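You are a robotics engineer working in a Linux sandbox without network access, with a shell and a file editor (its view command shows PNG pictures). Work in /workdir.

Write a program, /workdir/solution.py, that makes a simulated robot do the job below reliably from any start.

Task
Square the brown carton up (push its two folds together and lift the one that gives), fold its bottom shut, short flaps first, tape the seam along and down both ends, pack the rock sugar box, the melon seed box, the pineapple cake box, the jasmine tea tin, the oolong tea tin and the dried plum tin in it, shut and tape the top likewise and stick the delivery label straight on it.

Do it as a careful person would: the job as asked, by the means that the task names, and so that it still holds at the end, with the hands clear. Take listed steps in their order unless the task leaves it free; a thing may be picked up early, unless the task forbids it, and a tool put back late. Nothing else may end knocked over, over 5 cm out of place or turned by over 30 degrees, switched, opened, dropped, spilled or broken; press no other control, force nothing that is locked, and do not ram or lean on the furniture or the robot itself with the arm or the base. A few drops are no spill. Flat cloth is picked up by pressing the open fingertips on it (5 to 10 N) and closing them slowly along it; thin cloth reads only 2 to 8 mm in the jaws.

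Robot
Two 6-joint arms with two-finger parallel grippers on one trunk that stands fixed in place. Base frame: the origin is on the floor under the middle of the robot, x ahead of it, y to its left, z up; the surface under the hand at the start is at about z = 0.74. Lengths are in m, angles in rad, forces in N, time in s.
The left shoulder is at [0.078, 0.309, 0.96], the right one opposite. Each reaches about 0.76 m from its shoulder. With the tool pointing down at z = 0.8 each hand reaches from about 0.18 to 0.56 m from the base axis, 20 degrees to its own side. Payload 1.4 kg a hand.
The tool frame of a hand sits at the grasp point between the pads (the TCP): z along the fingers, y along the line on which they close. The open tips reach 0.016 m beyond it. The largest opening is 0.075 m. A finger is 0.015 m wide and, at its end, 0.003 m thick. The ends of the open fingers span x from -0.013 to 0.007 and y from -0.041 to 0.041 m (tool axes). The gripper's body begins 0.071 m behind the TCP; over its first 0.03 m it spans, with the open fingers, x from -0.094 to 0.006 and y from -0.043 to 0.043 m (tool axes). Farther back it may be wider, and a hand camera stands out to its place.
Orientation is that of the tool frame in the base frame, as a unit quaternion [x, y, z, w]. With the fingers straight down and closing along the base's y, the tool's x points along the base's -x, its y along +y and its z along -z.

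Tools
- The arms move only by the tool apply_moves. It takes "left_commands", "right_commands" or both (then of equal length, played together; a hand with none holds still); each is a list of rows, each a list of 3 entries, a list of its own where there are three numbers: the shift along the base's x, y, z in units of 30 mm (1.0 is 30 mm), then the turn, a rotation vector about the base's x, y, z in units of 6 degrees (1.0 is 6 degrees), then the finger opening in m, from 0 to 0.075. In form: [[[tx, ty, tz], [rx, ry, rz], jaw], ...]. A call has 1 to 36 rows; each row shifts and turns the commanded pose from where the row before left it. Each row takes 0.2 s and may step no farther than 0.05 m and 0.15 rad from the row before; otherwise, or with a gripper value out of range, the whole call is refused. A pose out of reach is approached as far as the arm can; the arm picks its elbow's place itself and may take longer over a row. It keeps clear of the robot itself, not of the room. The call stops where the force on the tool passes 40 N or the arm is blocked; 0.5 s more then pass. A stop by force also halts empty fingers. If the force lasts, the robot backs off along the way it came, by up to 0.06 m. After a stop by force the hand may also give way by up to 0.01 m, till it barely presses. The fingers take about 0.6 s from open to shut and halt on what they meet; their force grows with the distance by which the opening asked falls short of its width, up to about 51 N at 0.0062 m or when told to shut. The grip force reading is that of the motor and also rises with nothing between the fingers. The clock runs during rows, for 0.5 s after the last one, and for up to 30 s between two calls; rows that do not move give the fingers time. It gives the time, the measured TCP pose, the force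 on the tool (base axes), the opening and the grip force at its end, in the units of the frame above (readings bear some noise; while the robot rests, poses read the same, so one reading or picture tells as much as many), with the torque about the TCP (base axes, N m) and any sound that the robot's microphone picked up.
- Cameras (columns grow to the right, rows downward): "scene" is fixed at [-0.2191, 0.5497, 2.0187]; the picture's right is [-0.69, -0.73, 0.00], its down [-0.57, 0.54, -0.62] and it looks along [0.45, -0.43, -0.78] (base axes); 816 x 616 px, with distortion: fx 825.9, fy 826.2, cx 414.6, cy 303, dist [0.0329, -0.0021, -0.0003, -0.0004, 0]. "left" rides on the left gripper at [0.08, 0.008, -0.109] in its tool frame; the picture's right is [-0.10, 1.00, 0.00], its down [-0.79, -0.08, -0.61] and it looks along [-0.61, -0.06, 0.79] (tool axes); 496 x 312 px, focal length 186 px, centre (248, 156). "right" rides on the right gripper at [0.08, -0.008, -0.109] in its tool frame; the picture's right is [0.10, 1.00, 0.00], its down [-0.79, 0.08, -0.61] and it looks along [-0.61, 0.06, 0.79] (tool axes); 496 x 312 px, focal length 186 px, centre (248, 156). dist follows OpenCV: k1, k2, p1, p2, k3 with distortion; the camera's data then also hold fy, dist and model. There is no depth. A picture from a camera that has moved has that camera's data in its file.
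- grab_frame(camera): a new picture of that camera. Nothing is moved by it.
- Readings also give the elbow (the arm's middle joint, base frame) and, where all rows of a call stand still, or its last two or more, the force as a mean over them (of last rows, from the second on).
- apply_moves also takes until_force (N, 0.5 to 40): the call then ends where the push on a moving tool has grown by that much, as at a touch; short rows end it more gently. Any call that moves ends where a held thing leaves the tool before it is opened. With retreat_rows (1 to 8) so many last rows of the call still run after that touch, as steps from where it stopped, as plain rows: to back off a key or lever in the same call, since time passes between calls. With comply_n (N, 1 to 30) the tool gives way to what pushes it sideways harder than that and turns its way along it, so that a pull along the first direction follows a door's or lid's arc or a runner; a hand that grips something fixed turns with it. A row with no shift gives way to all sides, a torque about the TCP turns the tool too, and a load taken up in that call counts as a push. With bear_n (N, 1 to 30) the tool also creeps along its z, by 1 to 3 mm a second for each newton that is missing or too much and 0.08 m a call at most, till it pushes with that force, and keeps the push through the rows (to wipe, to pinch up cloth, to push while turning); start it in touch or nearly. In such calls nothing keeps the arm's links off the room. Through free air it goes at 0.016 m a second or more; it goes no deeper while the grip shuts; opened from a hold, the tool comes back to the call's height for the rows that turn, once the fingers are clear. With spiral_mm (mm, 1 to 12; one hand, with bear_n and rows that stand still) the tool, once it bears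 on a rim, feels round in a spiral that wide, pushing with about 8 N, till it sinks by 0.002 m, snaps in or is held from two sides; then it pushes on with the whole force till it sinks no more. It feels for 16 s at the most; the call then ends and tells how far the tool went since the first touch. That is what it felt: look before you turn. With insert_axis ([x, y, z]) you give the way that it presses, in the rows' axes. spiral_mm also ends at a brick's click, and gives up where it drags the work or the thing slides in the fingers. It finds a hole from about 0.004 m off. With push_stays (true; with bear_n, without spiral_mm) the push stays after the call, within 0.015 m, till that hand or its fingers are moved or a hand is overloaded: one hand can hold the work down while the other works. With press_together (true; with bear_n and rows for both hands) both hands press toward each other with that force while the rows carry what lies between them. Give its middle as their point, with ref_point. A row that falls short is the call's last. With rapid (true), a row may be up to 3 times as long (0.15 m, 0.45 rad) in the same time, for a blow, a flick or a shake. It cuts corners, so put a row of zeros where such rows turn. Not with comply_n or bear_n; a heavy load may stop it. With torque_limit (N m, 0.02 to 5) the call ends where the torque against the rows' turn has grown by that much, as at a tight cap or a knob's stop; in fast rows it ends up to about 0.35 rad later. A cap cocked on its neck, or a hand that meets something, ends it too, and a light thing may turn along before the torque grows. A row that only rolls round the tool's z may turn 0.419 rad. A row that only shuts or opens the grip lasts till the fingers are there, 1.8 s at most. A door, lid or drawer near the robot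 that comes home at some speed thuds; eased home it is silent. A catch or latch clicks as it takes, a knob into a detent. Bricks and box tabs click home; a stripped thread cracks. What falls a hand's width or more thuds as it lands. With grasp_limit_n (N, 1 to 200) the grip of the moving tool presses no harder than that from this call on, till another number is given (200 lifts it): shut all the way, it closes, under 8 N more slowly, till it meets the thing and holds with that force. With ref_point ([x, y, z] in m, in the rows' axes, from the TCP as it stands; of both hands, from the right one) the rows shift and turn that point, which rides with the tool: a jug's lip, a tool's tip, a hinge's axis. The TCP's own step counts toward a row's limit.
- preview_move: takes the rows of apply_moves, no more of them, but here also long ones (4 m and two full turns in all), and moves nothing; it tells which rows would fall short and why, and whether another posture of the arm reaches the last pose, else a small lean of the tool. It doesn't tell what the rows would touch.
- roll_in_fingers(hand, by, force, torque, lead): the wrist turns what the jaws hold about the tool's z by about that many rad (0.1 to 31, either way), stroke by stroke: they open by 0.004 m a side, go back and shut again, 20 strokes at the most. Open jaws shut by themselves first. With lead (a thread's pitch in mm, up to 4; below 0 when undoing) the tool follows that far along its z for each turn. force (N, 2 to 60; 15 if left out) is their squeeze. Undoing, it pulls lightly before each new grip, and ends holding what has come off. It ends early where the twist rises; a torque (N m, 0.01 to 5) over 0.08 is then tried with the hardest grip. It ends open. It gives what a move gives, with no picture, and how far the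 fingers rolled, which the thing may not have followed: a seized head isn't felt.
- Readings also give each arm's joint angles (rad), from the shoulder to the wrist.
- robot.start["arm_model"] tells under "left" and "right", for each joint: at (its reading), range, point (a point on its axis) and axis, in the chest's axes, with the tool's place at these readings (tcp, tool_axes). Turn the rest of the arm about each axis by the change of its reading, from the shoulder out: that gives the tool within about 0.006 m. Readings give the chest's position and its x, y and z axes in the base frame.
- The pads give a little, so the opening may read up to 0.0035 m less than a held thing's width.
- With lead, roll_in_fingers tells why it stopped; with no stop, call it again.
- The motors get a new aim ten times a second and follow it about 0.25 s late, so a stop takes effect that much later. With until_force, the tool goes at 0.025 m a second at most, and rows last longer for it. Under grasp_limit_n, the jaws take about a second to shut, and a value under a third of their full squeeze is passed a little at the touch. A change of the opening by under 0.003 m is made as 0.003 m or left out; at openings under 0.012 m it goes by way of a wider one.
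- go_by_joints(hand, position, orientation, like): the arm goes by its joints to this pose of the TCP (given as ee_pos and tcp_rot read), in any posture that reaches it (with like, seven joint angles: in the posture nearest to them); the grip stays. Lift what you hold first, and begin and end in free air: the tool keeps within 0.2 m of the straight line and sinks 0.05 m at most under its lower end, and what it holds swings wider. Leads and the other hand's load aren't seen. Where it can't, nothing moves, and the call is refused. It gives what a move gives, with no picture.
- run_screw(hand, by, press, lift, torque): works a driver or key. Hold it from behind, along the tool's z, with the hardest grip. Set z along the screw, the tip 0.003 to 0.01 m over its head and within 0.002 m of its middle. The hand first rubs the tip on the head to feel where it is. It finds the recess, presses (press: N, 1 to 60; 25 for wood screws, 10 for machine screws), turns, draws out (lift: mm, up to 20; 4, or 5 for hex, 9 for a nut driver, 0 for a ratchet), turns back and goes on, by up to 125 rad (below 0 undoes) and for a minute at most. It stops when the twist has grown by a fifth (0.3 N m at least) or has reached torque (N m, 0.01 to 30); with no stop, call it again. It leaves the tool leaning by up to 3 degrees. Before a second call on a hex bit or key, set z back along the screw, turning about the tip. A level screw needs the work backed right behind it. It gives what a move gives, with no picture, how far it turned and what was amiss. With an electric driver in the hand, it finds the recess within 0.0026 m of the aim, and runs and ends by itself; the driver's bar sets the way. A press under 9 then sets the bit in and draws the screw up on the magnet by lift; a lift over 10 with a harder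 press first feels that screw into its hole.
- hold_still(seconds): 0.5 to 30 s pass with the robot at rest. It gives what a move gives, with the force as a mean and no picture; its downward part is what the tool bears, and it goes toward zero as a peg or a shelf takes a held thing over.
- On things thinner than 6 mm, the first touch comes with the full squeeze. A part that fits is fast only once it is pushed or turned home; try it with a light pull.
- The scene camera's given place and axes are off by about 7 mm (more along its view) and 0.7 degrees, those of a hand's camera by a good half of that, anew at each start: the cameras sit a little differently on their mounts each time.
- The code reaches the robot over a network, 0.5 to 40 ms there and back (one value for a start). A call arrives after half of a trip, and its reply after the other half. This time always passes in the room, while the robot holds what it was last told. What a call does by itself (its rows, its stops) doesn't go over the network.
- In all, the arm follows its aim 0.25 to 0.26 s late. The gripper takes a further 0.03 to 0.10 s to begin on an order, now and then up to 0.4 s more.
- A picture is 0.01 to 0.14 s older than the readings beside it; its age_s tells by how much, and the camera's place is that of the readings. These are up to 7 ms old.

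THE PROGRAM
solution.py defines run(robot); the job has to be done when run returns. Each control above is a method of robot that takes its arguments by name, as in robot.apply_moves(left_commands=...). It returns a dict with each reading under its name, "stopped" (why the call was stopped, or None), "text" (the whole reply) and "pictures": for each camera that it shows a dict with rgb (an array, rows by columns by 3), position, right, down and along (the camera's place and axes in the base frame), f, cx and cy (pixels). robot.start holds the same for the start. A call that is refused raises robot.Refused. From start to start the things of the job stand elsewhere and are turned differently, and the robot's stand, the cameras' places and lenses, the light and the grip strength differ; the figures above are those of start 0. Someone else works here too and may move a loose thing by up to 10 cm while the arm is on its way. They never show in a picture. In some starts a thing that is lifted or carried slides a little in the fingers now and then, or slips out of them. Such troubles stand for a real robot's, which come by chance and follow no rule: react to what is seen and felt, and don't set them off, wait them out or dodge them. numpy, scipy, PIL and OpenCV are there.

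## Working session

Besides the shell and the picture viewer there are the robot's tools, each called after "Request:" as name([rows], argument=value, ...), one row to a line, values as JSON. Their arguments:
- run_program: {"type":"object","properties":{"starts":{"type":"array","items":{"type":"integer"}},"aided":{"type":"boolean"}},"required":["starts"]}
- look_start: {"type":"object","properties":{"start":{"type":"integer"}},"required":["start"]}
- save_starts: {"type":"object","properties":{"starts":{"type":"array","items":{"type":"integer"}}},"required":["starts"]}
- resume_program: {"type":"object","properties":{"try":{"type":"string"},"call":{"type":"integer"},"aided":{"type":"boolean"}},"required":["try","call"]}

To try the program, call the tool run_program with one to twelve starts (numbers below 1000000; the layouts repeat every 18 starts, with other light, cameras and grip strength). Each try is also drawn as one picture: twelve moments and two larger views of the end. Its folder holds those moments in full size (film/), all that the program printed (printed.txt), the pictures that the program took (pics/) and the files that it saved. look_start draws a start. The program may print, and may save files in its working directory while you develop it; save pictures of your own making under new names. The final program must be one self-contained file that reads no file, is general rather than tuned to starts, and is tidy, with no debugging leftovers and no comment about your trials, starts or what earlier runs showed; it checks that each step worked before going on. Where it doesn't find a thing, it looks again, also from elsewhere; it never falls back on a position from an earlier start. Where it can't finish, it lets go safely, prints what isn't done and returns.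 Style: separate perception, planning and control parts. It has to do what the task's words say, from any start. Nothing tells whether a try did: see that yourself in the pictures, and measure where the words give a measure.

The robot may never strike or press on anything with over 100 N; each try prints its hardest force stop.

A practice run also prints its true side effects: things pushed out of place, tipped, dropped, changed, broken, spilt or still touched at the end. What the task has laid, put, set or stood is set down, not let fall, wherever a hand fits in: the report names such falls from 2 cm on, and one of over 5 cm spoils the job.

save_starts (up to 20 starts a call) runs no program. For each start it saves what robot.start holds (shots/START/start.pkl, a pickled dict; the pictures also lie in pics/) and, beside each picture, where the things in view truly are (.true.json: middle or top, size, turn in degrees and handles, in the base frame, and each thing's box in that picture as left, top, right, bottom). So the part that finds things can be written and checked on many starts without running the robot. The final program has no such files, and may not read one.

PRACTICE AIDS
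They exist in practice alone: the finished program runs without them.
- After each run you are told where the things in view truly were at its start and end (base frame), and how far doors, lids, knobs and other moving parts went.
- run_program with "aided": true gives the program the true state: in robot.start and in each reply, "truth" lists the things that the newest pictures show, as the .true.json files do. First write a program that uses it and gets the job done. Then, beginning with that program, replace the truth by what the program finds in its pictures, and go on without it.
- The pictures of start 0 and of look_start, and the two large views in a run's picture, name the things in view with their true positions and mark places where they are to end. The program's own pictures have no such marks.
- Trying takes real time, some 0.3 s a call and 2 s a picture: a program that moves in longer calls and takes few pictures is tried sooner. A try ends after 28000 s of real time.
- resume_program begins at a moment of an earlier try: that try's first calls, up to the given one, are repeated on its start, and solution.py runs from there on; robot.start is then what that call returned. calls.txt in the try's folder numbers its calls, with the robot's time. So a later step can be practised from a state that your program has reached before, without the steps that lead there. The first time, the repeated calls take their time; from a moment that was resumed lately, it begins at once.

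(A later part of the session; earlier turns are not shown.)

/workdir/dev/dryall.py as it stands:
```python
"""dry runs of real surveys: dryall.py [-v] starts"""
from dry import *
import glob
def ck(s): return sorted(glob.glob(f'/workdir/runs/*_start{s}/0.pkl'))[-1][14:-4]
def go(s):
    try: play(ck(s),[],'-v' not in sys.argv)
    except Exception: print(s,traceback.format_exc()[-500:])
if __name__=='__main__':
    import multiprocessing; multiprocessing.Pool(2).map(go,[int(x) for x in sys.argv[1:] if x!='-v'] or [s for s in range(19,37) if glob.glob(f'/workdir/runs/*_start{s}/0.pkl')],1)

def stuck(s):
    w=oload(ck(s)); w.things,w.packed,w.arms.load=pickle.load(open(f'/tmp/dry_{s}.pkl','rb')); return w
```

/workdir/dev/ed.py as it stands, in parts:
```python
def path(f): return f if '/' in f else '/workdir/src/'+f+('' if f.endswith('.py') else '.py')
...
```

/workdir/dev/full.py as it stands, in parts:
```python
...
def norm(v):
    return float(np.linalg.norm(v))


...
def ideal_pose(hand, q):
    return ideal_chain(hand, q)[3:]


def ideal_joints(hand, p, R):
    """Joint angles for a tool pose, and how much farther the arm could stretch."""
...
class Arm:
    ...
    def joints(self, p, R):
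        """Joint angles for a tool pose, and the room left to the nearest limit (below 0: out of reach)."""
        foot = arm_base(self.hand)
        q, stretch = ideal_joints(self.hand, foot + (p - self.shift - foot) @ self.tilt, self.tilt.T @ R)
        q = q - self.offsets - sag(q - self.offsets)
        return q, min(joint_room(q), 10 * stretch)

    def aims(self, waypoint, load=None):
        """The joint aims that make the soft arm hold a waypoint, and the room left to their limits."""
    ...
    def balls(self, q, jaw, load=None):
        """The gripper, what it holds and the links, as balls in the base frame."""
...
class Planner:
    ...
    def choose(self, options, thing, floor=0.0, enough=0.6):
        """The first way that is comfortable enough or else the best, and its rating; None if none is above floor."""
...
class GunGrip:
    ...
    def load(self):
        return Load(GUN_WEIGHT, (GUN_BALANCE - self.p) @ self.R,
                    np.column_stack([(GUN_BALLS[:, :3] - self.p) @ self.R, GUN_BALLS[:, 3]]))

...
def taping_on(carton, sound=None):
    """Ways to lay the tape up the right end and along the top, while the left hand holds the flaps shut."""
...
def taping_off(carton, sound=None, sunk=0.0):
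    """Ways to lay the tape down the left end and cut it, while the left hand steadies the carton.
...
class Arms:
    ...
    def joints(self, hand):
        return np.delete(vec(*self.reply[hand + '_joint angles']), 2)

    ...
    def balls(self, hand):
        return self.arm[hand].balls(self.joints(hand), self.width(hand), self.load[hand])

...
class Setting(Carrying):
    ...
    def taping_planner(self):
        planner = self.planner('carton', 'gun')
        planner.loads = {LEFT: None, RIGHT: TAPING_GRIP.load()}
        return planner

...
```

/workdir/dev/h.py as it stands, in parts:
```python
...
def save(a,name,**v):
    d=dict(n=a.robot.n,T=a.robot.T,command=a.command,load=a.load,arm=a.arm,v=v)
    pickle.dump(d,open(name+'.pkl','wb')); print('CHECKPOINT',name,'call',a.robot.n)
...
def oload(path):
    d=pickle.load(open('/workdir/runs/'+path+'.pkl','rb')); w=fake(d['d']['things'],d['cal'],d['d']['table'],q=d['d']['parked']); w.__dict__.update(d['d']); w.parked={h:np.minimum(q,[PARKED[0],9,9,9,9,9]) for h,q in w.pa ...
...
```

```bash
cd /workdir && cat > dev/lg.sh <<'EOF'
#!/bin/bash
# lg.sh RUN starts... : troubles in the logs
r=$1; shift
for s in "$@"; do echo "== $s"; grep -E "^[0-9]+ |Trying|at leg|recover|TROUBLE|quite" /workdir/runs/${r}_start$s/log.txt | sed -E 's/^([0-9]+) [a-z_]+ call ([0-9]+).*/[\1:\2]/; s/Trying again: //; s/   recover at call ([0-9]+).*/(rec \1)/; s/  +/ /g' | cut -c1-170 | awk '!(/^\[/||/^\(/){ if(seen[$0]++>1) next } {printf "%s ", $0} END{print ""}' | cut -c1-1300; done
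EOF
chmod +x dev/lg.sh; dev/lg.sh 114 54 55 56 57 58 59 60 61 62 63 64 65
```

```text
== 54
[0:67] [1:129] [2:155] [3:198] [4:323] [5:377] [6:639] [7:693] [8:830] [9:849] [10:916] [11:918] 
== 55
[0:67] [1:109] [2:137]  at leg 8 of 13 [ 315 -140 866] y-91 t90 sh87 B 27 84 -2 0 T 0 -0 -0 2 [-3. 41. 30.] 0.0 the left hand is not where it should be. (rec 171) [3:208] the seam is not taped. (rec 329) the seam is not taped. (rec 406) (rec 483) TROUBLE in 4 the seam is not taped | tape:2953 call 570 
== 56
[0:67] [1:166] [2:192] [3:233] the seam is not taped. (rec 364) [4:453] [5:498] [6:711] [7:768]  at leg 0 of 7 [526 52 792] y-45 t90 sh90 B 91 90 90 90 T 92 90 90 90 [ 42. -43. 41.] 0.0218  at leg 0 of 3 [526 52 792] y-45 t90 sh90 B 91 90 90 90 T 92 90 90 90 [131. 123. 231.] 0.0218 right hand out of reach, approached as far as the arm can: row 31 (row 31: the arm can't take that pose from this posture. (rec 883) right hand out of reach, approached as far as the arm can: row 1 (row 1: joint 4 at its end (1 is at the shoulder). (rec 890) 
== 57
[0:67] the rock sugar box is not between the fingers. (rec 96)  at leg 5 of 13 [ 396 -169 742] y-99 t0 sh2 B 0 0 0 0 T 0 0 0 0 [-11. -18. 4.] [ -22. -91. -134.] 0.0 0.0 stopped in row 9 (left hand): the force on the tool passed its limit at 40 N (the readings are from after the stop). (rec 172)  at leg 9 of 13 [ 379 -214 742] y-93 t0 sh2 B 0 0 0 0 T 0 0 0 0 [-11. -25. 5.] [ -40. -103. -88.] 0.0 0.0646 stopped in row 10 (left hand): the force on the tool passed its limit at 40 N (the readings are from after the stop). (rec 206) [1:247] [2:263]  at leg 8 of 13 [ 284 -214 866] y-93 t90 sh87 B 26 81 -2 -0 T 0 0 -0 2 [-2. 37. 30.] 0.0 the left hand is not where it should be. (rec 298) [3:336] [4:491] [5:545] [6:772] [7:828]  at leg 2 of 7 [511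 -82 792] y-51 t90 sh89 B 92 90 90 90 T 93 90 90 90 [-8. 7. -7.] [ 19. -27. 6.] 0.0 0.0218  at leg 0 of 3 [511 -82 792] y-51 t90 sh89 B 92 90 90 90 T 93 90 90 90 [ 25. 55. 362.] 0.0218 right hand out of reach, approached as far as the arm can: row 29 (row 29: the arm can't take that pose from this posture. (rec 948) right hand out of reach, approached as far as the arm can: row 1 (row 1: joint 4 at its end (1 is at the shoulder). (rec 955) 
== 58
[0:67] [1:204] [2:232] [3:278] [4:416] [5:456] right hand out of reach, approached as far as the arm can: row 1 (row 1: the arm can't take that pose from this posture. (rec 553) right hand out of reach, approached as far as the arm can: row 4 (row 4: the arm can't take that pose from this posture. (rec 557) [6:660] [7:717]  at leg 0 of 4 [512 -56 792] y-49 t90 sh89 B 90 90 90 90 T 90 87 43 45 [-142. -39. 93.] 0.0601 right hand out of reach, approached as far as the arm can: row 1 (row 1: joint 4 at its end (1 is at the shoulder). (rec 803) [8:868] [9:887] [10:954] [11:956] 
== 59
[0:67]  at leg 9 of 13 [ 376 -145 742] y-90 t0 sh2 B 0 -0 0 0 T 0 -0 0 0 [-10. -5. -0.] [-43. -23. -38.] 0.0 0.0648 the right hand is not where it should be. (rec 138) [1:180] [2:206] [3:249] [4:373] [5:414] there is no room to work on the carton. (rec 426) there is no room to work on the carton. (rec 435) (rec 444) (rec 453) (rec 462) (rec 471) (rec 480) (rec 489) (rec 498) (rec 507) (rec 516) (rec 525) (rec 534) (rec 543) (rec 552) TROUBLE in 6 there is no room to work on the carton | station:1559 < make_room:2834 < place_for_packing:2971 < pack:2988 call 561 
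== 60
[0:67] [1:150] [2:166] [3:212] [4:355] [5:408] there is no room to work on the carton. (rec 409) [6:673] [7:728] [8:854] [9:871] [10:934] [11:936] 
== 61
[0:67] [1:166] [2:192] [3:234] [4:349] [5:401] [6:587] the right flap has sprung back. (rec 622) [7:649]  at leg 0 of 7 [534 83 792] y-41 t90 sh90 B 91 90 90 90 T 92 90 90 90 [ 46. -39. 43.] 0.0217  at leg 0 of 3 [534 83 792] y-41 t90 sh90 B 91 90 90 90 T 92 90 90 90 [11. 2. 44.] 0.0 stopped in row 4 (right hand): the held thing left the tool. (rec 766) 
== 62
[0:67] [1:167] [2:195] [3:240] [4:368] [5:409] [6:597] [7:651] the seam is not taped. (rec 784) [8:870] [9:888] [10:942] [11:944] 
== 63
[0:67] [1:131] [2:147] [3:201] [4:333] [5:376] [6:614] [7:671]  at leg 0 of 7 [525 53 792] y-44 t90 sh90 B 91 90 90 90 T 92 90 90 90 [ 3. -10. 31.] 0.0217  at leg 0 of 3 [525 53 792] y-44 t90 sh90 B 91 90 90 90 T 92 90 90 90 [-6. 9. 43.] 0.0217 the right hand is not where it should be. (rec 784) right hand out of reach, approached as far as the arm can: row 5 (row 5: joint 4 at its end (1 is at the shoulder). (rec 787) right hand out of reach, approached as far as the arm can: row 1 (row 1: joint 4 at its end (1 is at the shoulder). (rec 796) 
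== 64
 at leg 1 of 2 [299 -45 742] y-90 t0 sh2 B 0 -0 0 0 T 0 -0 0 0 [-8. 1. 4.] 0.0 stopped in row 8 (left hand): the force on the tool passed its limit at 40 N (the readings are from after the stop). (rec 49)  at leg 1 of 2 [299 -45 742] y-90 t0 sh2 B 0 -0 0 0 T 0 -0 0 0 [-10. 3. 3.] 0.0 stopped in row 8 (left hand): the force on the tool passed its limit at 40 N (the readings are from after the stop). (rec 106) [0:178] [1:231] no way to move the carton. (rec 242) no way to roll the carton. (rec 293) [2:349] [3:392] the seam is not taped. (rec 521) the seam is not taped. (rec 604) [4:698] [5:754] the melon seed box is not between the fingers. (rec 849) no way to pack the rock sugar box. (rec 961) no way to pack the rock sugar box. (rec 970) (rec 980) (rec 989) (rec 999) (rec 1009) (rec 1018) (rec 1027) (rec 1038) (rec 1047) (rec 1056) (rec 1066) (rec 1076) (rec 1085) (rec 1095) TROUBLE in 6 no way to pack the rock sugar box | next_carry:2985 < make_carry:2787 < pack:2991 call 1104 
== 65
[0:67] [1:127] [2:162] [3:217] [4:343] [5:384] there is no room to work on the carton. (rec 385) there is no room to work on the carton. (rec 394) (rec 403) (rec 413) (rec 422) (rec 431) (rec 440) (rec 449) (rec 459) [6:705] [7:761] [8:888] [9:891] no way to move the carton. (rec 895) no way to move the carton. (rec 907) (rec 919) TROUBLE in 10 no way to move the carton | manoeuvre:2571 < make_room:2838 < place_for_label:3017 < lay_label:3025 < stick_label:3051 call 931 
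```

```bash
cd /workdir && sed -n 75,201p src/b_arm.py; tail -25 runs/114_start56/log.txt | cut -c1-220; ls runs/114_start56; sed -n '874,892p' runs/114_start56/calls.txt | cut -c1-200
```

```text
def sag(q):
    """How far the joints give under the arm's own weight without the motors reading it."""
    wrist = 1.1 * math.sin(q[1] + q[2] + q[3])
    elbow = wrist + 4.9 * math.sin(q[1] + q[2] - 0.24)
    return vec(0, 0.0014 * (elbow + 9 * math.sin(q[1])), 0.0014 * elbow, 0.0096 * wrist, 0, 0)


FINGER_BALLS = np.array([[-0.003, 0.001, 0.012, 0.004], [-0.007, 0.003, -0.002, 0.007], [-0.003, 0.005, -0.022, 0.009],
                         [-0.025, 0.005, -0.016, 0.009], [-0.005, 0.009, -0.042, 0.011], [-0.03, 0.008, -0.038, 0.012],
                         [-0.055, 0.008, -0.037, 0.011]]
                        + [[x, 0.012, -0.06, 0.013] for x in (-0.005, -0.031, -0.057, -0.083)])
PALM_BALLS = np.array([[x, y, -0.088, 0.02] for x in (-0.076, -0.044, -0.012) for y in (-0.024, 0, 0.024)]
                      + [[-0.044, 0, -0.125, 0.034], [*CAMERA, 0.02], [0.045, 0, -0.125, 0.012],
                         [0.015, 0, -0.135, 0.012]])
TIP_BALLS, BOTH_FINGERS = 6, 2 * len(FINGER_BALLS)
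CAMERA_BALL = BOTH_FINGERS + len(PALM_BALLS) - 3
FINGER_CORNERS = np.array([[x, y, 0.016] for x in (-0.013, 0.007) for y in (0, 0.003)]
                          + [[0.007, 0, -0.07], [0.007, 0.025, -0.07], [0.007, 0.025, -0.05], [-0.065, 0, -0.035],
                             [-0.065, 0.02, -0.05]])
# The outline of the open left gripper, from left to right as its camera sees it; the right one is its mirror image.
GRIPPER_EDGES = np.array([[[6.7, -57.4, -44], [4.1, -45.4, -8]], [[-14.8, -37.5, 2], [-30.7, -37.5, -22]],
                          [[-6.8, -22, -67.7], [-6.8, -8, -67.7]], [[0.7, 8, -60.5], [0.7, 22, -60.5]],
                          [[-30.7, 37.5, -22], [-14.8, 37.5, 2]], [[4.1, 45.4, -8], [6.7, 57.4, -44]]]) / 1000


def lowest_of_tips(p, R):
    """The height of the lowest corner of the shut fingers' ends."""
    return (p + R @ TIP)[2] - np.abs(R[2, :2]) @ vec(0.01, 0.003)


def hand_balls(jaw):
    """The gripper as balls (x, y, z, radius) in the tool frame, the TIP_BALLS of the fingers' ends first."""
    finger = FINGER_BALLS + vec(0, jaw / 2, 0, 0)
    return np.vstack([np.stack([finger, finger * vec(1, -1, 1, 1)], axis=1).reshape(-1, 4), PALM_BALLS])


class Arm:
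    """An arm as it truly stands, in terms of the joint angles that its motors read.

    Its errors are six joint offsets, the shift of the tool in a middling posture and the tilt of its foot.
    """

    def __init__(self, hand, errors=(0,) * 11):
        self.hand, self.offsets, self.shift, self.tilt = hand, vec(*errors[:6]), NONE, from_rotvec([*errors[9:], 0])
        middling = vec(0.38, 0.15 * SIDE[hand], 0.82)
        self.shift = middling + errors[6:9] - self.pose(ideal_joints(hand, middling, aim(0, 90))[0])[0]

    def chain(self, q):
        places, axes, forearm, p, R = ideal_chain(self.hand, q + self.offsets + sag(q), self.tilt)
        return places + self.shift, axes, forearm, p + self.shift, R

    def pose(self, q):
        return self.chain(q)[3:]

    def joints(self, p, R):
        """Joint angles for a tool pose, and the room left to the nearest limit (below 0: out of reach)."""
        foot = arm_base(self.hand)
        q, stretch = ideal_joints(self.hand, foot + (p - self.shift - foot) @ self.tilt, self.tilt.T @ R)
        q = q - self.offsets - sag(q - self.offsets)
        return q, min(joint_room(q), 10 * stretch)

    def aims(self, waypoint, load=None):
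        """The joint aims that make the soft arm hold a waypoint, and the room left to their limits."""
        q, room = self.joints(waypoint.p, waypoint.R)
        pushes = [(waypoint.force, waypoint.p if waypoint.point is None else waypoint.point)]
        if load is not None:
            pushes.append((load.weight * Z, waypoint.p + waypoint.R @ load.centre))
        elif not waypoint.force.any() and not waypoint.torque.any():
            return q, room
        places, axes = self.chain(q)[:2]
        moments = sum(np.cross(point - places, force) for force, point in pushes) + waypoint.torque
        q = q + (axes * moments).sum(axis=1) / STIFFNESS
        return q, min(room, joint_room(q))

    def lead(self, waypoint):
        """How far the command has to lie beyond a waypoint for its force."""
        return norm(self.pose(self.aims(waypoint)[0])[0] - waypoint.p)

    def balls(self, q, jaw, load=None):
        """The gripper, what it holds and the links, as balls in the base frame."""
        (_, shoulder, elbow, bend, wrist, _), axes, forearm, p, R = self.chain(q)
        tool = hand_balls(jaw) if load is None else np.vstack([hand_balls(jaw), load.balls])
        root = elbow + FOREARM[2] * forearm[:, 2]
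        links = [[*(wrist + out * SIDE[self.hand] * axes[4]), 0.033] for out in (0, 0.045, 0.077)] + [[*bend, 0.045]]
        links += [[*(root + (bend - root) * t), 0.038] for t in (0.8, 0.6, 0.4, 0.2)] + [[*(root + elbow) / 2, 0.06]]
        links += [[*(shoulder + (elbow - shoulder) * t), 0.045] for t in (0.75, 0.5, 0.25)] + [[*shoulder, 0.06]]
        return np.vstack([np.column_stack([p + tool[:, :3] @ R.T, tool[:, 3]]), links])


@dataclass
class Load:
    """What a hand holds: its weight, centre of mass and balls, in the tool frame."""
    weight: float
    centre: np.ndarray
    balls: np.ndarray


@dataclass
class Waypoint:
    """Where the tool is to be, and the force (at a point) and torque that it is to exert there."""
    p: np.ndarray
    R: np.ndarray
    jaw: float = 0.0
    force: np.ndarray = field(default_factory=NONE.copy)
    point: np.ndarray = None
    torque: np.ndarray = field(default_factory=NONE.copy)

    def shifted(self, by, **changes):
        point = None if self.point is None else self.point + by
        return replace(self, p=self.p + by, point=point, **changes)

    def turned(self, Q, pivot, **changes):
        point = None if self.point is None else pivot + Q @ (self.point - pivot)
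        return replace(self, p=pivot + Q @ (self.p - pivot), R=Q @ self.R, point=point, **changes)


def fingertip(point, R, force=NONE, jaw=0.0):
    """Waypoint that has the end of the fingers at a point."""
    return Waypoint(point - R @ TIP, R, jaw, force, point)


def pressing(point, R, push, jaw=0.0):
    """Waypoint that has the lowest corner of the fingers bear down on a point."""
    return fingertip(point + 0.01 * abs(R[2, 0]) * Z, R, -push * Z, jaw)


   10 [ 531 -174  792] y-62 t90 sh90 B 91 90 90 90 T 92 89 44 78 l e[ 1 -5  0] F[ 2 -2 -6]
   11 [ 531 -175  792] y-63 t90 sh90 B 91 90 90 90 T 92 87 44 51 l e[ 3 -5  0] F[ 0 -2 -2]
   13 [ 531 -175  792] y-63 t90 sh90 B 91 90 90 90 T 92 86 44 44 l e[ 1 -8 -3] F[0 0 0]
   saw [ 392 -243  793] y-62 sh90 91 87 44 45 | true [ 531 -175  792] y-63 t90 sh90 B 91 90 90 90 T 92 86 44 44
   3 [500 -60 792] y-53 t90 sh90 B 91 90 90 90 T 92 86 44 44 l e[ 4 -5  8] F[ 4 -4 -1] r e[0 3 0] F[-7  8 -1]
   saw [ 372 -149  793] y-53 sh89 89 84 43 42 | true [499 -61 792] y-53 t90 sh90 B 91 90 90 90 T 92 86 44 44
   3 [526  51 792] y-45 t90 sh90 B 91 90 90 90 T 92 86 44 43 l e[ 5 -3  3] F[ 3 -4  0] r e[0 3 1] F[-6  6 -2]
   saw [412 -55 793] y-45 sh89 88 87 44 43 | true [526  52 792] y-45 t90 sh90 B 91 90 90 90 T 92 86 44 43
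   3 [526  52 792] y-45 t90 sh90 B 91 90 90 90 T 92 86 44 43 r e[ 0  0 -1] F[ 2 -1  1]
   4 [526  52 792] y-45 t90 sh90 B 91 90 90 90 T 92 90 90 90 l e[-1 -4 -4] F[  1  -1 -11]
   5 [526  52 792] y-45 t90 sh90 B 91 90 90 90 T 92 90 90 90 l e[ 0 -3 -4] F[ -1  -1 -14] r e[ 0  4 -5] F[0 0 0]
   6 [526  52 792] y-45 t90 sh90 B 91 90 90 90 T 92 90 90 90 r e[ 2  0 -6] F[-2  0 -7]
   9 [526  52 792] y-45 t90 sh90 B 91 90 90 90 T 92 90 90 90 r e[-1  1 -5] F[ 0  2 -6]
   at leg 0 of 7 [526  52 792] y-45 t90 sh90 B 91 90 90 90 T 92 90 90 90 [ 42. -43.  41.] 0.0218
   at leg 0 of 3 [526  52 792] y-45 t90 sh90 B 91 90 90 90 T 92 90 90 90 [131. 123. 231.] 0.0218
Trying again: right hand out of reach, approached as far as the arm can: row 31 (row 31: the arm can't take that pose from this posture.
   recover at call 883 [526  52 792] y-45 t90 sh90 B 91 90 90 90 T 92 90 90 90
Trying again: right hand out of reach, approached as far as the arm can: row 1 (row 1: joint 4 at its end (1 is at the shoulder).
   recover at call 890 [526  52 792] y-45 t90 sh90 B 91 90 90 90 T 92 90 90 90
   saw [412 -55 793] y-46 sh90 90 90 90 90 | true [526  52 792] y-45 t90 sh90 B 91 90 90 90 T 92 90 90 90
  File "/workdir/dev/full.py", line 2596, in find
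    thing, others, views = self.things[name], self.others(name), []
                           ~~~~~~~~~~~^^^^^^
KeyError: 'gun'
 call 916
0.pkl
1.pkl
2.pkl
3.pkl
4.pkl
5.pkl
6.pkl
7.pkl
cal.pkl
calls.txt
film
film.png
log.txt
pics
printed.txt
solution.py
trouble.pkl
views.pkl
874 1849.1 s apply_moves
875 1854.0 s apply_moves
876 1856.3 s apply_moves
877 1861.2 s apply_moves
878 1866.8 s apply_moves
879 1868.5 s apply_moves
880 1870.3 s apply_moves
881 1871.0 s apply_moves
882 1875.2 s apply_moves
883 1882.2 s apply_moves
884 1883.1 s apply_moves
885 1884.0 s apply_moves
886 1885.8 s apply_moves
887 1886.7 s apply_moves
888 1889.4 s apply_moves
889 1889.5 s grab_frame
890 1890.8 s apply_moves
891 1891.8 s apply_moves
892 1892.7 s apply_moves
```

```bash
cd /workdir/dev && export OMP_NUM_THREADS=1 && cat > t26.py <<'EOF'
from dryall import *
for s in (56,61,63,57,54,62,58):
    try: w=oload(f'114_start{s}/8')
    except FileNotFoundError: w=oload(f'114_start{s}/trouble')
    c=w.carton; w.arms.load[RIGHT]=TAPING_GRIP.load()
    P=w.taping_planner(); legs,r=P.choose(taping_off(c,None,0.005),c,-0.5); a=w.arms.arm[RIGHT]
    print(s,c.place[:2],round(c.yaw),'r %.2f'%r,'off',np.degrees(a.offsets).round())
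    on=P.choose(taping_on(c),c,-1)[0]
    for wp in [on[-2].chains[RIGHT][-1]]+legs[0].chains[RIGHT]+legs[3].chains[RIGHT][-1:]+legs[4].chains[RIGHT][-1:]+legs[5].chains[RIGHT]:
        q,room=a.aims(wp,w.arms.load[RIGHT]); qq,st=ideal_joints(RIGHT,*ideal_pose(RIGHT,q))
        print('    ',np.degrees(a.joints(wp.p,wp.R)[0]).round(),np.degrees(q).round(),'room %.2f stretch %.3f'%(room,st))
EOF
python3 t26.py
```

```text
56 [ 0.466 -0.001] -46 r 0.62 off [ 0. -1.  0.  2.  1. -4.]
     [ 65.  10. 118. -30. 115. -21.] [ 66.  11. 118. -28. 113. -19.] room 0.97 stretch 0.200
     [ 76.  20. 114. -39. 127. -37.] [ 76.  19. 113. -41. 127. -39.] room 0.75 stretch 0.183
     [ 82.  28. 106. -37. 134. -41.] [ 82.  26. 105. -40. 135. -44.] room 0.61 stretch 0.154
     [ 82.  32. 109. -45. 134. -41.] [ 82.  31. 108. -48. 135. -44.] room 0.62 stretch 0.165
     [ 80.  36. 115. -55. 131. -42.] [ 77.  35. 115. -54. 138. -50.] room 0.56 stretch 0.188
     [ 69.  21. 123. -47. 118. -21.] [ 68.  19. 123. -48. 123. -28.] room 0.70 stretch 0.216
     [ 77.  27. 117. -46. 127. -27.] [ 77.  25. 116. -49. 127. -30.] room 0.67 stretch 0.191
61 [0.48 0.03] -41 r 0.70 off [-0. -2. -0.  2. -1. -4.]
     [ 65.  13. 114. -30. 112. -23.] [ 65.  14. 115. -28. 110. -20.] room 1.01 stretch 0.189
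     [ 75.  23. 112. -39. 124. -39.] [ 75.  22. 111. -42. 125. -40.] room 0.79 stretch 0.176
     [ 82.  29. 105. -38. 132. -43.] [ 82.  28. 104. -41. 132. -46.] room 0.66 stretch 0.151
     [ 82.  34. 108. -46. 132. -43.] [ 82.  32. 107. -49. 132. -46.] room 0.66 stretch 0.162
     [ 79.  38. 114. -55. 129. -43.] [ 77.  37. 113. -56. 135. -52.] room 0.57 stretch 0.183
     [ 68.  23. 120. -46. 115. -22.] [ 67.  22. 120. -49. 120. -29.] room 0.69 stretch 0.205
     [ 76.  29. 115. -46. 124. -29.] [ 76.  27. 114. -50. 125. -31.] room 0.66 stretch 0.185
63 [0.469 0.   ] -44 r 0.64 off [ 0. -2.  0.  5.  1. -4.]
     [ 66.   8. 119. -32. 114. -22.] [ 67.   9. 120. -30. 113. -19.] room 0.96 stretch 0.207
     [ 77.  18. 117. -41. 127. -38.] [ 77.  17. 116. -44. 127. -40.] room 0.75 stretch 0.191
     [ 84.  25. 109. -40. 134. -42.] [ 84.  24. 108. -43. 135. -44.] room 0.61 stretch 0.163
     [ 83.  30. 112. -48. 134. -42.] [ 83.  29. 111. -51. 135. -45.] room 0.62 stretch 0.175
     [ 81.  34. 118. -59. 132. -42.] [ 79.  33. 118. -58. 138. -51.] room 0.51 stretch 0.200
     [ 70.  18. 126. -49. 118. -21.] [ 69.  17. 125. -51. 123. -28.] room 0.65 stretch 0.225
     [ 78.  24. 119. -49. 127. -28.] [ 78.  23. 118. -52. 127. -30.] room 0.62 stretch 0.201
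57 [ 0.45  -0.135] -50 r 0.30 off [-0. -1.  0. -4. -3. -1.]
     [ 56.  -8. 137. -27. 114. -26.] [ 57.  -7. 138. -24. 112. -23.] room 0.65 stretch 0.273
     [ 70.   4. 136. -39. 130. -41.] [ 70.   3. 136. -42. 130. -43.] room 0.67 stretch 0.265
     [ 78.  12. 130. -39. 139. -45.] [ 78.  10. 129. -42. 139. -47.] room 0.54 stretch 0.238
     [ 78.  18. 133. -49. 138. -45.] [ 78.  17. 132. -52. 139. -47.] room 0.54 stretch 0.252
     [ 75.  24. 138. -62. 135. -45.] [ 73.  24. 139. -61. 142. -54.] room 0.46 stretch 0.277
     [ 61.   5. 145. -48. 119. -25.] [ 60.   5. 144. -50. 123. -32.] room 0.53 stretch 0.299
     [ 71.  12. 139. -49. 130. -31.] [ 71.  11. 139. -53. 130. -33.] room 0.62 stretch 0.277
54 [ 0.434 -0.149] -53 r 0.04 off [ 0. -1.  0.  1.  2.  0.]
     [ 59. -14. 142. -29. 115. -26.] [ 59. -14. 142. -27. 113. -24.] room 0.57 stretch 0.293
     [ 73.  -0. 141. -43. 131. -42.] [ 73.  -1. 140. -45. 131. -43.] room 0.60 stretch 0.282
     [ 81.   9. 133. -44. 140. -45.] [ 81.   8. 132. -46. 140. -48.] room 0.52 stretch 0.252
     [ 81.  15. 137. -54. 139. -45.] [ 81.  14. 136. -56. 140. -48.] room 0.52 stretch 0.267
     [ 78.  22. 143. -67. 136. -46.] [ 76.  22. 144. -65. 143. -54.] room 0.36 stretch 0.297
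     [ 64.   0. 150. -52. 120. -25.] [ 63.  -0. 150. -53. 124. -32.] room 0.43 stretch 0.322
     [ 74.   9. 144. -53. 131. -32.] [ 74.   8. 143. -57. 131. -34.] room 0.54 stretch 0.296
62 [ 0.468 -0.137] -46 r 0.42 off [-1. -1.  0.  1. -2. -2.]
     [ 53. -14. 141. -29. 105. -26.] [ 53. -14. 142. -27. 103. -23.] room 0.57 stretch 0.291
     [ 68.  -4. 143. -43. 123. -41.] [ 68.  -5. 143. -46. 123. -42.] room 0.55 stretch 0.293
     [ 79.   4. 138. -45. 133. -44.] [ 79.   3. 137. -48. 134. -47.] room 0.63 stretch 0.272
     [ 78.  10. 142. -56. 133. -44.] [ 78.   9. 141. -59. 134. -47.] room 0.51 stretch 0.288
     [ 75.  19. 148. -70. 129. -45.] [ 73.  18. 148. -70. 136. -53.] room 0.32 stretch 0.314
     [ 58.  -1. 151. -52. 110. -25.] [ 57.  -2. 150. -55. 115. -32.] room 0.42 stretch 0.323
     [ 70.   5. 147. -55. 123. -31.] [ 70.   4. 146. -59. 124. -33.] room 0.48 stretch 0.309
58 [ 0.451 -0.108] -49 r 0.26 off [-0. -2.  0.  3.  0. -2.]
     [ 61.  -9. 137. -32. 114. -24.] [ 61.  -8. 137. -29. 113. -21.] room 0.66 stretch 0.272
     [ 74.   4. 136. -44. 129. -39.] [ 74.   3. 135. -47. 130. -41.] room 0.68 stretch 0.263
     [ 82.  12. 128. -45. 138. -43.] [ 82.  11. 128. -47. 139. -46.] room 0.54 stretch 0.234
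     [ 82.  18. 132. -54. 138. -43.] [ 82.  17. 131. -57. 139. -46.] room 0.55 stretch 0.248
     [ 79.  24. 138. -67. 135. -44.] [ 77.  23. 138. -66. 141. -52.] room 0.37 stretch 0.276
     [ 65.   4. 145. -53. 119. -23.] [ 64.   4. 144. -54. 124. -30.] room 0.53 stretch 0.299
     [ 75.  12. 139. -54. 129. -29.] [ 75.  11. 138. -57. 130. -32.] room 0.53 stretch 0.275
```

```bash
cd /workdir && cat > solution.py <<'EOF'
import sys; sys.path.insert(0,'/workdir/dev')
from PIL import Image
def run(robot):
    print(robot.start['text'][:1500])
    for c in ('scene','left','right'): Image.fromarray(robot.grab_frame(camera=c)['pictures'][c]['rgb']).save(c+'.png')
EOF
sed -n '858,880p' runs/114_start56/calls.txt | tr '\n' ';'
```

```text
858 1816.1 s apply_moves;859 1816.8 s apply_moves;860 1817.6 s apply_moves;861 1818.3 s apply_moves;862 1819.4 s apply_moves;863 1820.2 s apply_moves;864 1821.8 s apply_moves;865 1823.9 s apply_moves;866 1830.6 s apply_moves;867 1832.3 s apply_moves;868 1833.1 s apply_moves;869 1836.3 s apply_moves;870 1837.5 s apply_moves;871 1838.2 s apply_moves;872 1838.9 s apply_moves;873 1842.8 s apply_moves;874 1849.1 s apply_moves;875 1854.0 s apply_moves;876 1856.3 s apply_moves;877 1861.2 s apply_moves;878 1866.8 s apply_moves;879 1868.5 s apply_moves;880 1870.3 s apply_moves;
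```

Request:
resume_program(try="114_start56", call=878, aided=true)

```text
start 56: the program ran to its end; ended at 1867 s after 3 calls; force stops 0; side effects: tea carton front top is still touched; tp gun is still touched; picture: runs/115_start56/film.png
truly, at the start (base frame, m): brown carton middle [0.414, -0.255, 0.742], turned -70.0 degrees; rock sugar box middle [0.398, 0.015, 0.758], turned 84.0 degrees; brown carton inside top [0.372, -0.271, 0.818], turned -70.0 degrees; melon seed box middle [0.569, -0.056, 0.759], turned -124.0 degrees; pineapple cake box middle [0.7, -0.083, 0.755], turned -158.0 degrees; jasmine tea tin middle [0.486, 0.099, 0.76], turned -179.0 degrees; oolong tea tin middle [0.661, 0.047, 0.76], turned 134.0 degrees; dried plum tin middle [0.457, -0.059, 0.757], turned 82.0 degrees; delivery label middle [0.649, -0.212, 0.815], turned -95.0 degrees; brown carton front bottom flap middle [0.331, -0.286, 0.742], turned to 0.0 degrees (shut 90.0, open 0.0); brown carton left bottom flap middle [0.322, -0.252, 0.748], turned to 0.0 degrees (shut 90.0, open 0.0); brown carton back bottom flap middle [0.383, -0.427, 0.751], turned to 0.0 degrees (shut 90.0, open 0.0); brown carton left wall middle [0.402, -0.223, 0.748], turned to 2.0 degrees (shut 90.0, open 0.0); brown carton back wall middle [0.466, -0.396, 0.751], turned to 178.0 degrees (shut 90.0, open 0.0); brown carton front top flap middle [0.497, -0.225, 0.742], turned to 0.0 degrees (shut 90.0, open 0.0); brown carton left top flap middle [0.482, -0.193, 0.748], turned to 0.0 degrees (shut 90.0, open 0.0)
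truly, at the end (base frame, m): brown carton middle [0.526, 0.052, 0.792], turned -45.0 degrees; delivery label middle [0.649, -0.212, 0.815], turned -95.0 degrees; brown carton front top flap middle [0.498, 0.025, 0.843], turned to 90.3 degrees (shut 90.0, open 0.0); red tape gun middle [0.376, 0.09, 1.004], turned -46.0 degrees; brown carton left top flap middle [0.419, 0.05, 0.838], turned to 91.5 degrees (shut 90.0, open 0.0); brown carton back top flap middle [0.444, -0.03, 0.843], turned to 90.2 degrees (shut 90.0, open 0.0); brown carton right top flap middle [0.523, -0.055, 0.839], turned to 90.0 degrees (shut 90.0, open 0.0); brown carton front bottom flap middle [0.498, 0.025, 0.742], turned to 90.0 degrees (shut 90.0, open 0.0); brown carton left wall middle [0.392, 0.077, 0.792], turned to 89.8 degrees (shut 90.0, open 0.0); brown carton back wall middle [0.416, -0.056, 0.792], turned to 90.2 degrees (shut 90.0, open 0.0); brown carton right wall middle [0.549, -0.082, 0.792], turned to 89.8 degrees (shut 90.0, open 0.0); label feeder middle [0.675, -0.214, 0.777], turned -95.0 degrees
truly, parts that move: brown carton front bottom flap turns from 90 (shut) to 0 (open) degrees: 0 at the start, -2.5 to 90.3 on the way, 90 at the end; brown carton left bottom flap turns from 90 (shut) to 0 (open) degrees: 0 at the start, 0 to 156.6 on the way, 90.6 at the end; brown carton back bottom flap turns from 90 (shut) to 0 (open) degrees: 0 at the start, -1.7 to 90.3 on the way, 90 at the end; brown carton left wall turns from 90 (shut) to 0 (open) degrees: 2 at the start, 2 to 135 on the way, 89.8 at the end; brown carton back wall turns from 90 (shut) to 0 (open) degrees: 178 at the start, 45 to 178 on the way, 90.2 at the end; brown carton front top flap turns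 from 90 (shut) to 0 (open) degrees: 0 at the start, -1.9 to 90.3 on the way, 90.3 at the end; brown carton left top flap turns from 90 (shut) to 0 (open) degrees: 0 at the start, -1.2 to 152.6 on the way, 91.5 at the end; brown carton back top flap turns from 90 (shut) to 0 (open) degrees: 0 at the start, -3.2 to 90.3 on the way, 90.2 at the end
clock: 1866.8
left_ee_pos: [0.5034, 0.067, 0.8575]
left_tcp_rot: [0.672, 0.625, -0.302, 0.258]
left_ft_force: [-0.2, 0.0, 6.6]
left_ft_torque: [-0.04, 0.01, -0.03]
left_width: 0.0
left_gripper_force: 37.5
left_joint angles: [0.304, 0.846, 0.0, 1.201, 0.899, 0.773, -1.257]
left_elbow: [0.268, 0.2351, 1.1351]
right_ee_pos: [0.3453, 0.1274, 1.047]
right_tcp_rot: [-0.402, 0.637, 0.102, 0.649]
right_ft_force: [0.0, -0.6, 1.1]
right_ft_torque: [-0.13, -0.13, 0.01]
right_width: 0.0218
right_gripper_force: 53.1
right_joint angles: [1.14, 0.169, 0.0, 2.049, -0.497, 1.986, -0.347]
right_elbow: [0.0869, -0.242, 1.22]
right joints allow a turn about the tool's z of: [2.269, -1.745]
chest position: [-0.0001, -0.0, 0.9599]
chest axes: [[1.0, 0.0, 0.0001], [0.0, 1.0, 0.0], [-0.0001, 0.0, 1.0]]
heard: rip, rip, rip, rip
```

```bash
cd /workdir/dev && export OMP_NUM_THREADS=1 && cat > t27.py <<'EOF'
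from dryall import *
names=lambda n,load:['f']*22+['palm']*9+['body','cam','camarm','camarm2']+['gun']*load+['w0','w1','w2','bend','fa8','fa6','fa4','fa2','elb','ua','ua','ua','sh']
for s in (56,61,63,57,54,62,58):
    try: w=oload(f'114_start{s}/8')
    except FileNotFoundError: w=oload(f'114_start{s}/trouble')
    c=w.carton; L=w.arms.load[RIGHT]=TAPING_GRIP.load()
    P=w.taping_planner(); legs,r=P.choose(taping_off(c,None,0.005),c,-0.5); a=w.arms.arm[RIGHT]; l=w.arms.arm[LEFT]
    on=P.choose(taping_on(c),c,-1)[0]; wl=on[-1].chains[LEFT][-1]; bl=l.balls(l.joints(wl.p,wl.R)[0],0)
    ws=[on[-2].chains[RIGHT][-1]]+legs[0].chains[RIGHT]; out=[]
    for x,y in zip(ws,ws[1:]):
        for t in (0.33,0.66,1):
            q=a.joints(x.p,x.R)[0]*(1-t)+a.joints(y.p,y.R)[0]*t; br=a.balls(q,0.02,L)
            o=np.linalg.norm(br[:,None,:3]-bl[:,:3],axis=-1)-br[:,3:]-bl[:,3]; i,j=np.unravel_index(o.argmin(),o.shape)
            out.append(f'{o.min()*1e3:.0f}:{names(0,len(L.balls))[i]}-{names(0,0)[j]}')
    print(s,*out)
EOF
python3 t27.py; cd ..; python3 dev/mont.py runs/115_start56/scene.png runs/115_start56/right.png 2>&1 | tail -1; sed -n 1,20p dev/mont.py
```

```text
56 23:gun-elb 20:gun-elb 12:gun-ua -4:gun-ua -17:gun-ua -22:gun-ua -13:f-ua -5:f-ua 5:gun-ua
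61 17:gun-elb 10:gun-elb 13:gun-ua -4:gun-ua -20:gun-ua -30:gun-ua -18:gun-ua -6:gun-ua 4:f-ua
63 27:gun-palm 28:gun-elb 17:gun-ua 1:gun-ua -12:gun-ua -19:gun-ua -7:f-ua -3:gun-ua 3:gun-ua
57 26:gun-palm 33:gun-palm 34:gun-elb 28:gun-elb 21:gun-ua 6:gun-ua 10:gun-ua 17:gun-ua 25:gun-ua
54 17:gun-palm 25:gun-palm 36:gun-palm 44:gun-elb 39:gun-elb 24:gun-ua 30:gun-ua 37:gun-ua 46:gun-ua
62 18:gun-palm 25:gun-palm 36:gun-palm 45:gun-palm 44:gun-elb 41:gun-ua 45:gun-ua 51:gun-ua 58:gun-ua
58 26:gun-palm 33:gun-palm 34:gun-elb 29:gun-elb 16:gun-ua 1:gun-ua 6:gun-ua 14:gun-ua 23:gun-ua
import sys,cv2,numpy as np,glob
def mont(files,out,cols=3,scale=1.0,crop=None,gain=1.0):
    ims=[]
    for f in files:
        im=cv2.imread(f)
        if ('left' in f.split('/')[-1] or 'right' in f.split('/')[-1]) and im.shape[0]==312: im=im[::-1,::-1]
        elif crop: im=im[crop[1]:crop[3],crop[0]:crop[2]]
        im=cv2.resize(im,None,fx=scale,fy=scale,interpolation=cv2.INTER_CUBIC if scale>1 else cv2.INTER_AREA)
        im=(255*(im/255.)**(1/gain)).astype(np.uint8).copy()
        cv2.putText(im,f.split('/')[-1][:-4],(3,14),0,0.5,(0,255,255),1); ims.append(im)
    H=max(i.shape[0] for i in ims); W=max(i.shape[1] for i in ims); cols=min(cols,len(ims))
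    M=np.zeros((H*((len(ims)+cols-1)//cols),W*cols,3),np.uint8)
    for k,i in enumerate(ims): M[k//cols*H:k//cols*H+i.shape[0],k%cols*W:k%cols*W+i.shape[1]]=i
    cv2.imwrite(out,M)
if __name__=='__main__':
    import argparse
    a=argparse.ArgumentParser(); a.add_argument('files',nargs='+'); a.add_argument('-c',type=int,default=3); a.add_argument('-s',type=float,default=1); a.add_argument('-g',type=float,default=1.3); a.add_argument('-k',default=None); a.add_argument('-o',default='/workdir/v/a.png')
    a=a.parse_args(); mont(a.files,a.o,a.c,a.s,[int(x) for x in a.k.split(',')] if a.k else None,a.g)
```

```bash
cd /workdir && grep -B9 -A3 "at leg 2 of 7" runs/114_start57/log.txt | cut -c1-150; echo; grep -B3 -A5 "recover at call 553" runs/114_start58/log.txt | cut -c1-150;  grep -B4 -A1 "at leg 0 of 4" runs/114_start58/log.txt | cut -c1-150; echo; sed -n '/^3 fold/,$p' runs/114_start55/log.txt | sed -n '9,48p' | sed -E 's/T -?0.* ([lr] e\[)/\1/' | cut -c1-150
```

```text
   saw [ 419 -284  793] y-55 sh92 92 85 44 43 | true [ 544 -192  792] y-56 t90 sh89 B 92 90 90 90 T 94 87 45 44
   3 [511 -82 792] y-50 t90 sh89 B 92 90 90 90 T 94 87 45 44 l e[ 3 -6 17] F[ 3 -2 -1] r e[-1  3 10] F[-8  6  1]
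   saw [ 390 -181  793] y-50 sh90 92 84 43 45 | true [511 -82 792] y-51 t90 sh89 B 92 90 90 90 T 94 87 45 44
   3 [511 -82 792] y-51 t90 sh89 B 92 90 90 90 T 94 87 45 44 r e[3 1 7] F[ 1 -1 -5]
   3 [511 -82 792] y-51 t90 sh89 B 92 90 90 90 T 94 87 45 44 r e[ 0 -2  0] F[0 0 2]
   4 [511 -82 792] y-51 t90 sh89 B 92 90 90 90 T 93 90 88 89 l e[-7  5 -4] F[  0   1 -10]
   5 [511 -82 792] y-51 t90 sh89 B 92 90 90 90 T 93 90 89 90 l e[-8  6 -6] F[  0   0 -11] r e[-3  9  0] F[0 0 2]
   6 [511 -82 792] y-51 t90 sh89 B 92 90 90 90 T 93 90 90 90 r e[-1  2 -5] F[-1  0 -6]
   9 [511 -82 792] y-51 t90 sh89 B 92 90 90 90 T 93 90 90 90 r e[ 0  0 -4] F[ 0  1 -4]
   at leg 2 of 7 [511 -82 792] y-51 t90 sh89 B 92 90 90 90 T 93 90 90 90 [-8.  7. -7.] [ 19. -27.   6.] 0.0 0.0218
   at leg 0 of 3 [511 -82 792] y-51 t90 sh89 B 92 90 90 90 T 93 90 90 90 [ 25.  55. 362.] 0.0218
Trying again: right hand out of reach, approached as far as the arm can: row 29 (row 29: the arm can't take that pose from this posture.
   recover at call 948 [511 -82 792] y-51 t90 sh89 B 92 90 90 90 T 93 90 90 90

   3 [ 422 -118  793] y-12 t90 sh90 B 90 90 90 90 T 0 -0 -1 1 l e[-1  2  5] F[ 0 -2  0]
   saw [ 390 -269  793] y-12 sh90 -2 -1 1 -0 | true [ 422 -119  792] y-12 t90 sh90 B 90 90 90 90 T 0 -0 -1 1
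Trying again: right hand out of reach, approached as far as the arm can: row 1 (row 1: the arm can't take that pose from this posture.
   recover at call 553 [ 422 -118  792] y-12 t90 sh90 B 90 90 90 90 T 0 -0 -1 1
Trying again: right hand out of reach, approached as far as the arm can: row 4 (row 4: the arm can't take that pose from this posture.
   recover at call 557 [ 422 -118  792] y-12 t90 sh90 B 90 90 90 90 T 0 -0 -1 1
   saw [ 391 -268  793] y-12 sh90 -2 -0 1 -1 | true [ 422 -118  792] y-12 t90 sh90 B 90 90 90 90 T 0 -0 -1 1
   saw [ 392 -271  793] y-11 sh90 -3 -2 1 -0 | true [ 422 -120  792] y-11 t90 sh90 B 90 90 90 90 T -1 -2 -1 1
6 pack call 660 cpu 29 [ 422 -120  792] y-11 t90 sh90 B 90 90 90 90 T -1 -2 -1 1
   3 [498 -93 792] y-50 t90 sh89 B 90 90 90 90 T 90 87 43 45 l e[ 4 -6 16] F[ 4 -4 -2] r e[-2  3  8] F[-6  8 -2]
   saw [ 377 -192  793] y-51 sh90 83 75 44 44 | true [497 -93 792] y-51 t90 sh89 B 90 90 90 90 T 90 87 43 45
   3 [512 -56 792] y-48 t90 sh89 B 90 90 90 90 T 90 87 43 45 l e[ 4 -4 12] F[ 4 -3 -2] r e[-2  3  8] F[-4  7 -2]
   saw [ 395 -159  793] y-49 sh91 87 74 45 44 | true [512 -56 792] y-49 t90 sh89 B 90 90 90 90 T 90 87 43 45
   at leg 0 of 4 [512 -56 792] y-49 t90 sh89 B 90 90 90 90 T 90 87 43 45 [-142.  -39.   93.] 0.0601
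Trying again: right hand out of reach, approached as far as the arm can: row 1 (row 1: joint 4 at its end (1 is at the shoulder).

   12 [ 315 -139  866] y-91 t90 sh91 B 94 96 -2 80 l e[-1 -1 -2] F[ 0  0 -6]
   13 [ 315 -139  866] y-91 t90 sh90 B 94 96 -2 51 l e[ 1 -1 -1] F[-1  0  0]
   15 [ 315 -139  866] y-91 t90 sh90 B 94 96 -2 46 l e[-2 -1 -6] F[-1  0  2]
   saw [ 314 -140  866] y-91 sh90 93 86 -1 45 | true [ 315 -139  866] y-91 t90 sh90 B 94 87 -2 46 T 0 -0 -0 2
   4 [ 313 -139  866] y-91 t90 sh90 B 94 87 0 46 l e[-3  0 -3] F[ 0 -1 -7]
   5 [ 313 -140  866] y-91 t90 sh90 B 94 86 10 46 l e[-1  1 -3] F[ 0  0 -4]
   6 [ 313 -140  867] y-91 t90 sh90 B 94 86 20 45 l e[-2  0 -3] F[-1 -1 -7]
   7 [ 313 -141  866] y-91 t90 sh90 B 94 86 35 45 l e[-2 -1 -3] F[ 0 -2 -6]
   8 [ 314 -141  866] y-91 t90 sh90 B 94 87 50 45 l e[-2 -1 -3] F[-1 -2 -6]
   9 [ 314 -141  866] y-91 t90 sh90 B 94 88 65 45 l e[-1 -1 -2] F[ 0 -1 -3]
   10 [ 313 -141  866] y-91 t90 sh90 B 94 89 79 45 l e[-1 -1 -2] F[ 1 -1 -6]
   11 [ 314 -140  867] y-91 t90 sh90 B 94 87 51 45 l e[ 1  0 -1] F[ 1 -1  0]
   13 [ 314 -140  866] y-91 t90 sh90 B 94 87 46 45 l e[-4 -3 -5] F[-1  1  0]
   saw [ 313 -138  866] y-90 sh90 92 85 45 45 | true [ 314 -140  866] y-91 t90 sh90 B 94 87 46 45 T 0 -0 -0 2
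   3 [ 384 -189  866] y-46 t90 sh90 B 93 87 46 45 r e[-1  1  1] F[-1  3  0]
   saw [ 380 -187  866] y-46 sh89 89 88 45 45 | true [ 384 -189  866] y-46 t90 sh90 B 93 87 46 45 T 0 -0 0 2
   3 [ 384 -189  866] y-46 t90 sh90 B 93 87 46 45 r e[ 0 -1 -1] F[0 0 0]
   3 [ 384 -189  866] y-46 t90 sh90 B 93 87 46 45 r e[ 1 -2  1] F[ 0  1 -1]
   4 [ 383 -189  866] y-46 t90 sh90 B 93 90 90 90 l e[-5  1 -5] F[  1  -1 -10]
   5 [ 383 -189  866] y-46 t90 sh90 B 93 90 90 90 r e[ 0  4 -6] F[-1  0 -1]
   6 [ 383 -189  866] y-46 t90 sh90 B 93 90 90 90 r e[ 0  2 -3] F[-2  1 -8]
   9 [ 383 -189  866] y-46 t90 sh90 B 93 90 90 90 r e[-5  5 -6] F[ 3 -2 -6]
   3 [ 397 -192  866] y-44 t90 sh90 B 94 90 90 90 r e[ 5 -6 -1] F[ 3 -2 -1]
   saw [ 394 -190  866] y-44 sh90 90 90 90 90 | true [ 397 -192  866] y-44 t90 sh90 B 94 90 90 90 T 0 -0 1 2
Trying again: the seam is not taped.
   recover at call 329 [ 397 -192  866] y-44 t90 sh90 B 94 90 90 90 T 0 -0 1 1
   saw [ 395 -192  866] y-44 sh90 90 90 90 90 | true [ 397 -192  866] y-44 t90 sh90 B 94 90 90 90 T 0 -0 1 1
   3 [ 397 -192  866] y-44 t90 sh90 B 94 90 90 90 r e[2 1 0] F[ 1  0 -1]
   4 [ 397 -192  866] y-44 t90 sh90 B 94 90 90 90 l e[-7  2 -4] F[ -1   0 -13]
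   saw [ 406 -193  866] y-42 sh89 90 90 90 90 | true [ 409 -194  866] y-42 t90 sh90 B 94 90 90 90 T 0 -0 1 1
Trying again: the seam is not taped.
   recover at call 406 [ 409 -194  866] y-42 t90 sh90 B 94 90 90 90 T 0 -0 1 1
   saw [ 406 -192  866] y-42 sh89 90 90 90 90 | true [ 409 -194  866] y-42 t90 sh90 B 94 90 90 90 T 0 -0 1 1
   3 [ 409 -194  866] y-42 t90 sh90 B 94 90 90 90 r e[1 1 0] F[ 1 -1  0]
   4 [ 409 -194  866] y-42 t90 sh90 B 94 90 90 90 l e[-5  1 -6] F[  1   0 -11]
   saw [ 416 -196  866] y-41 sh89 90 90 90 90 | true [ 419 -197  866] y-41 t90 sh90 B 94 90 90 90 T 0 -0 1 1
Trying again: the seam is not taped.
   recover at call 483 [ 419 -197  866] y-41 t90 sh90 B 94 90 90 90 T 0 -0 1 1
   saw [ 416 -195  866] y-41 sh89 90 90 90 90 | true [ 419 -197  866] y-41 t90 sh90 B 94 90 90 90 T 0 -0 1 1
   3 [ 383 -186  868] y-47 t90 sh90 B 94 90 90 90 r e[-1  3  0] F[-5  4  0]
```

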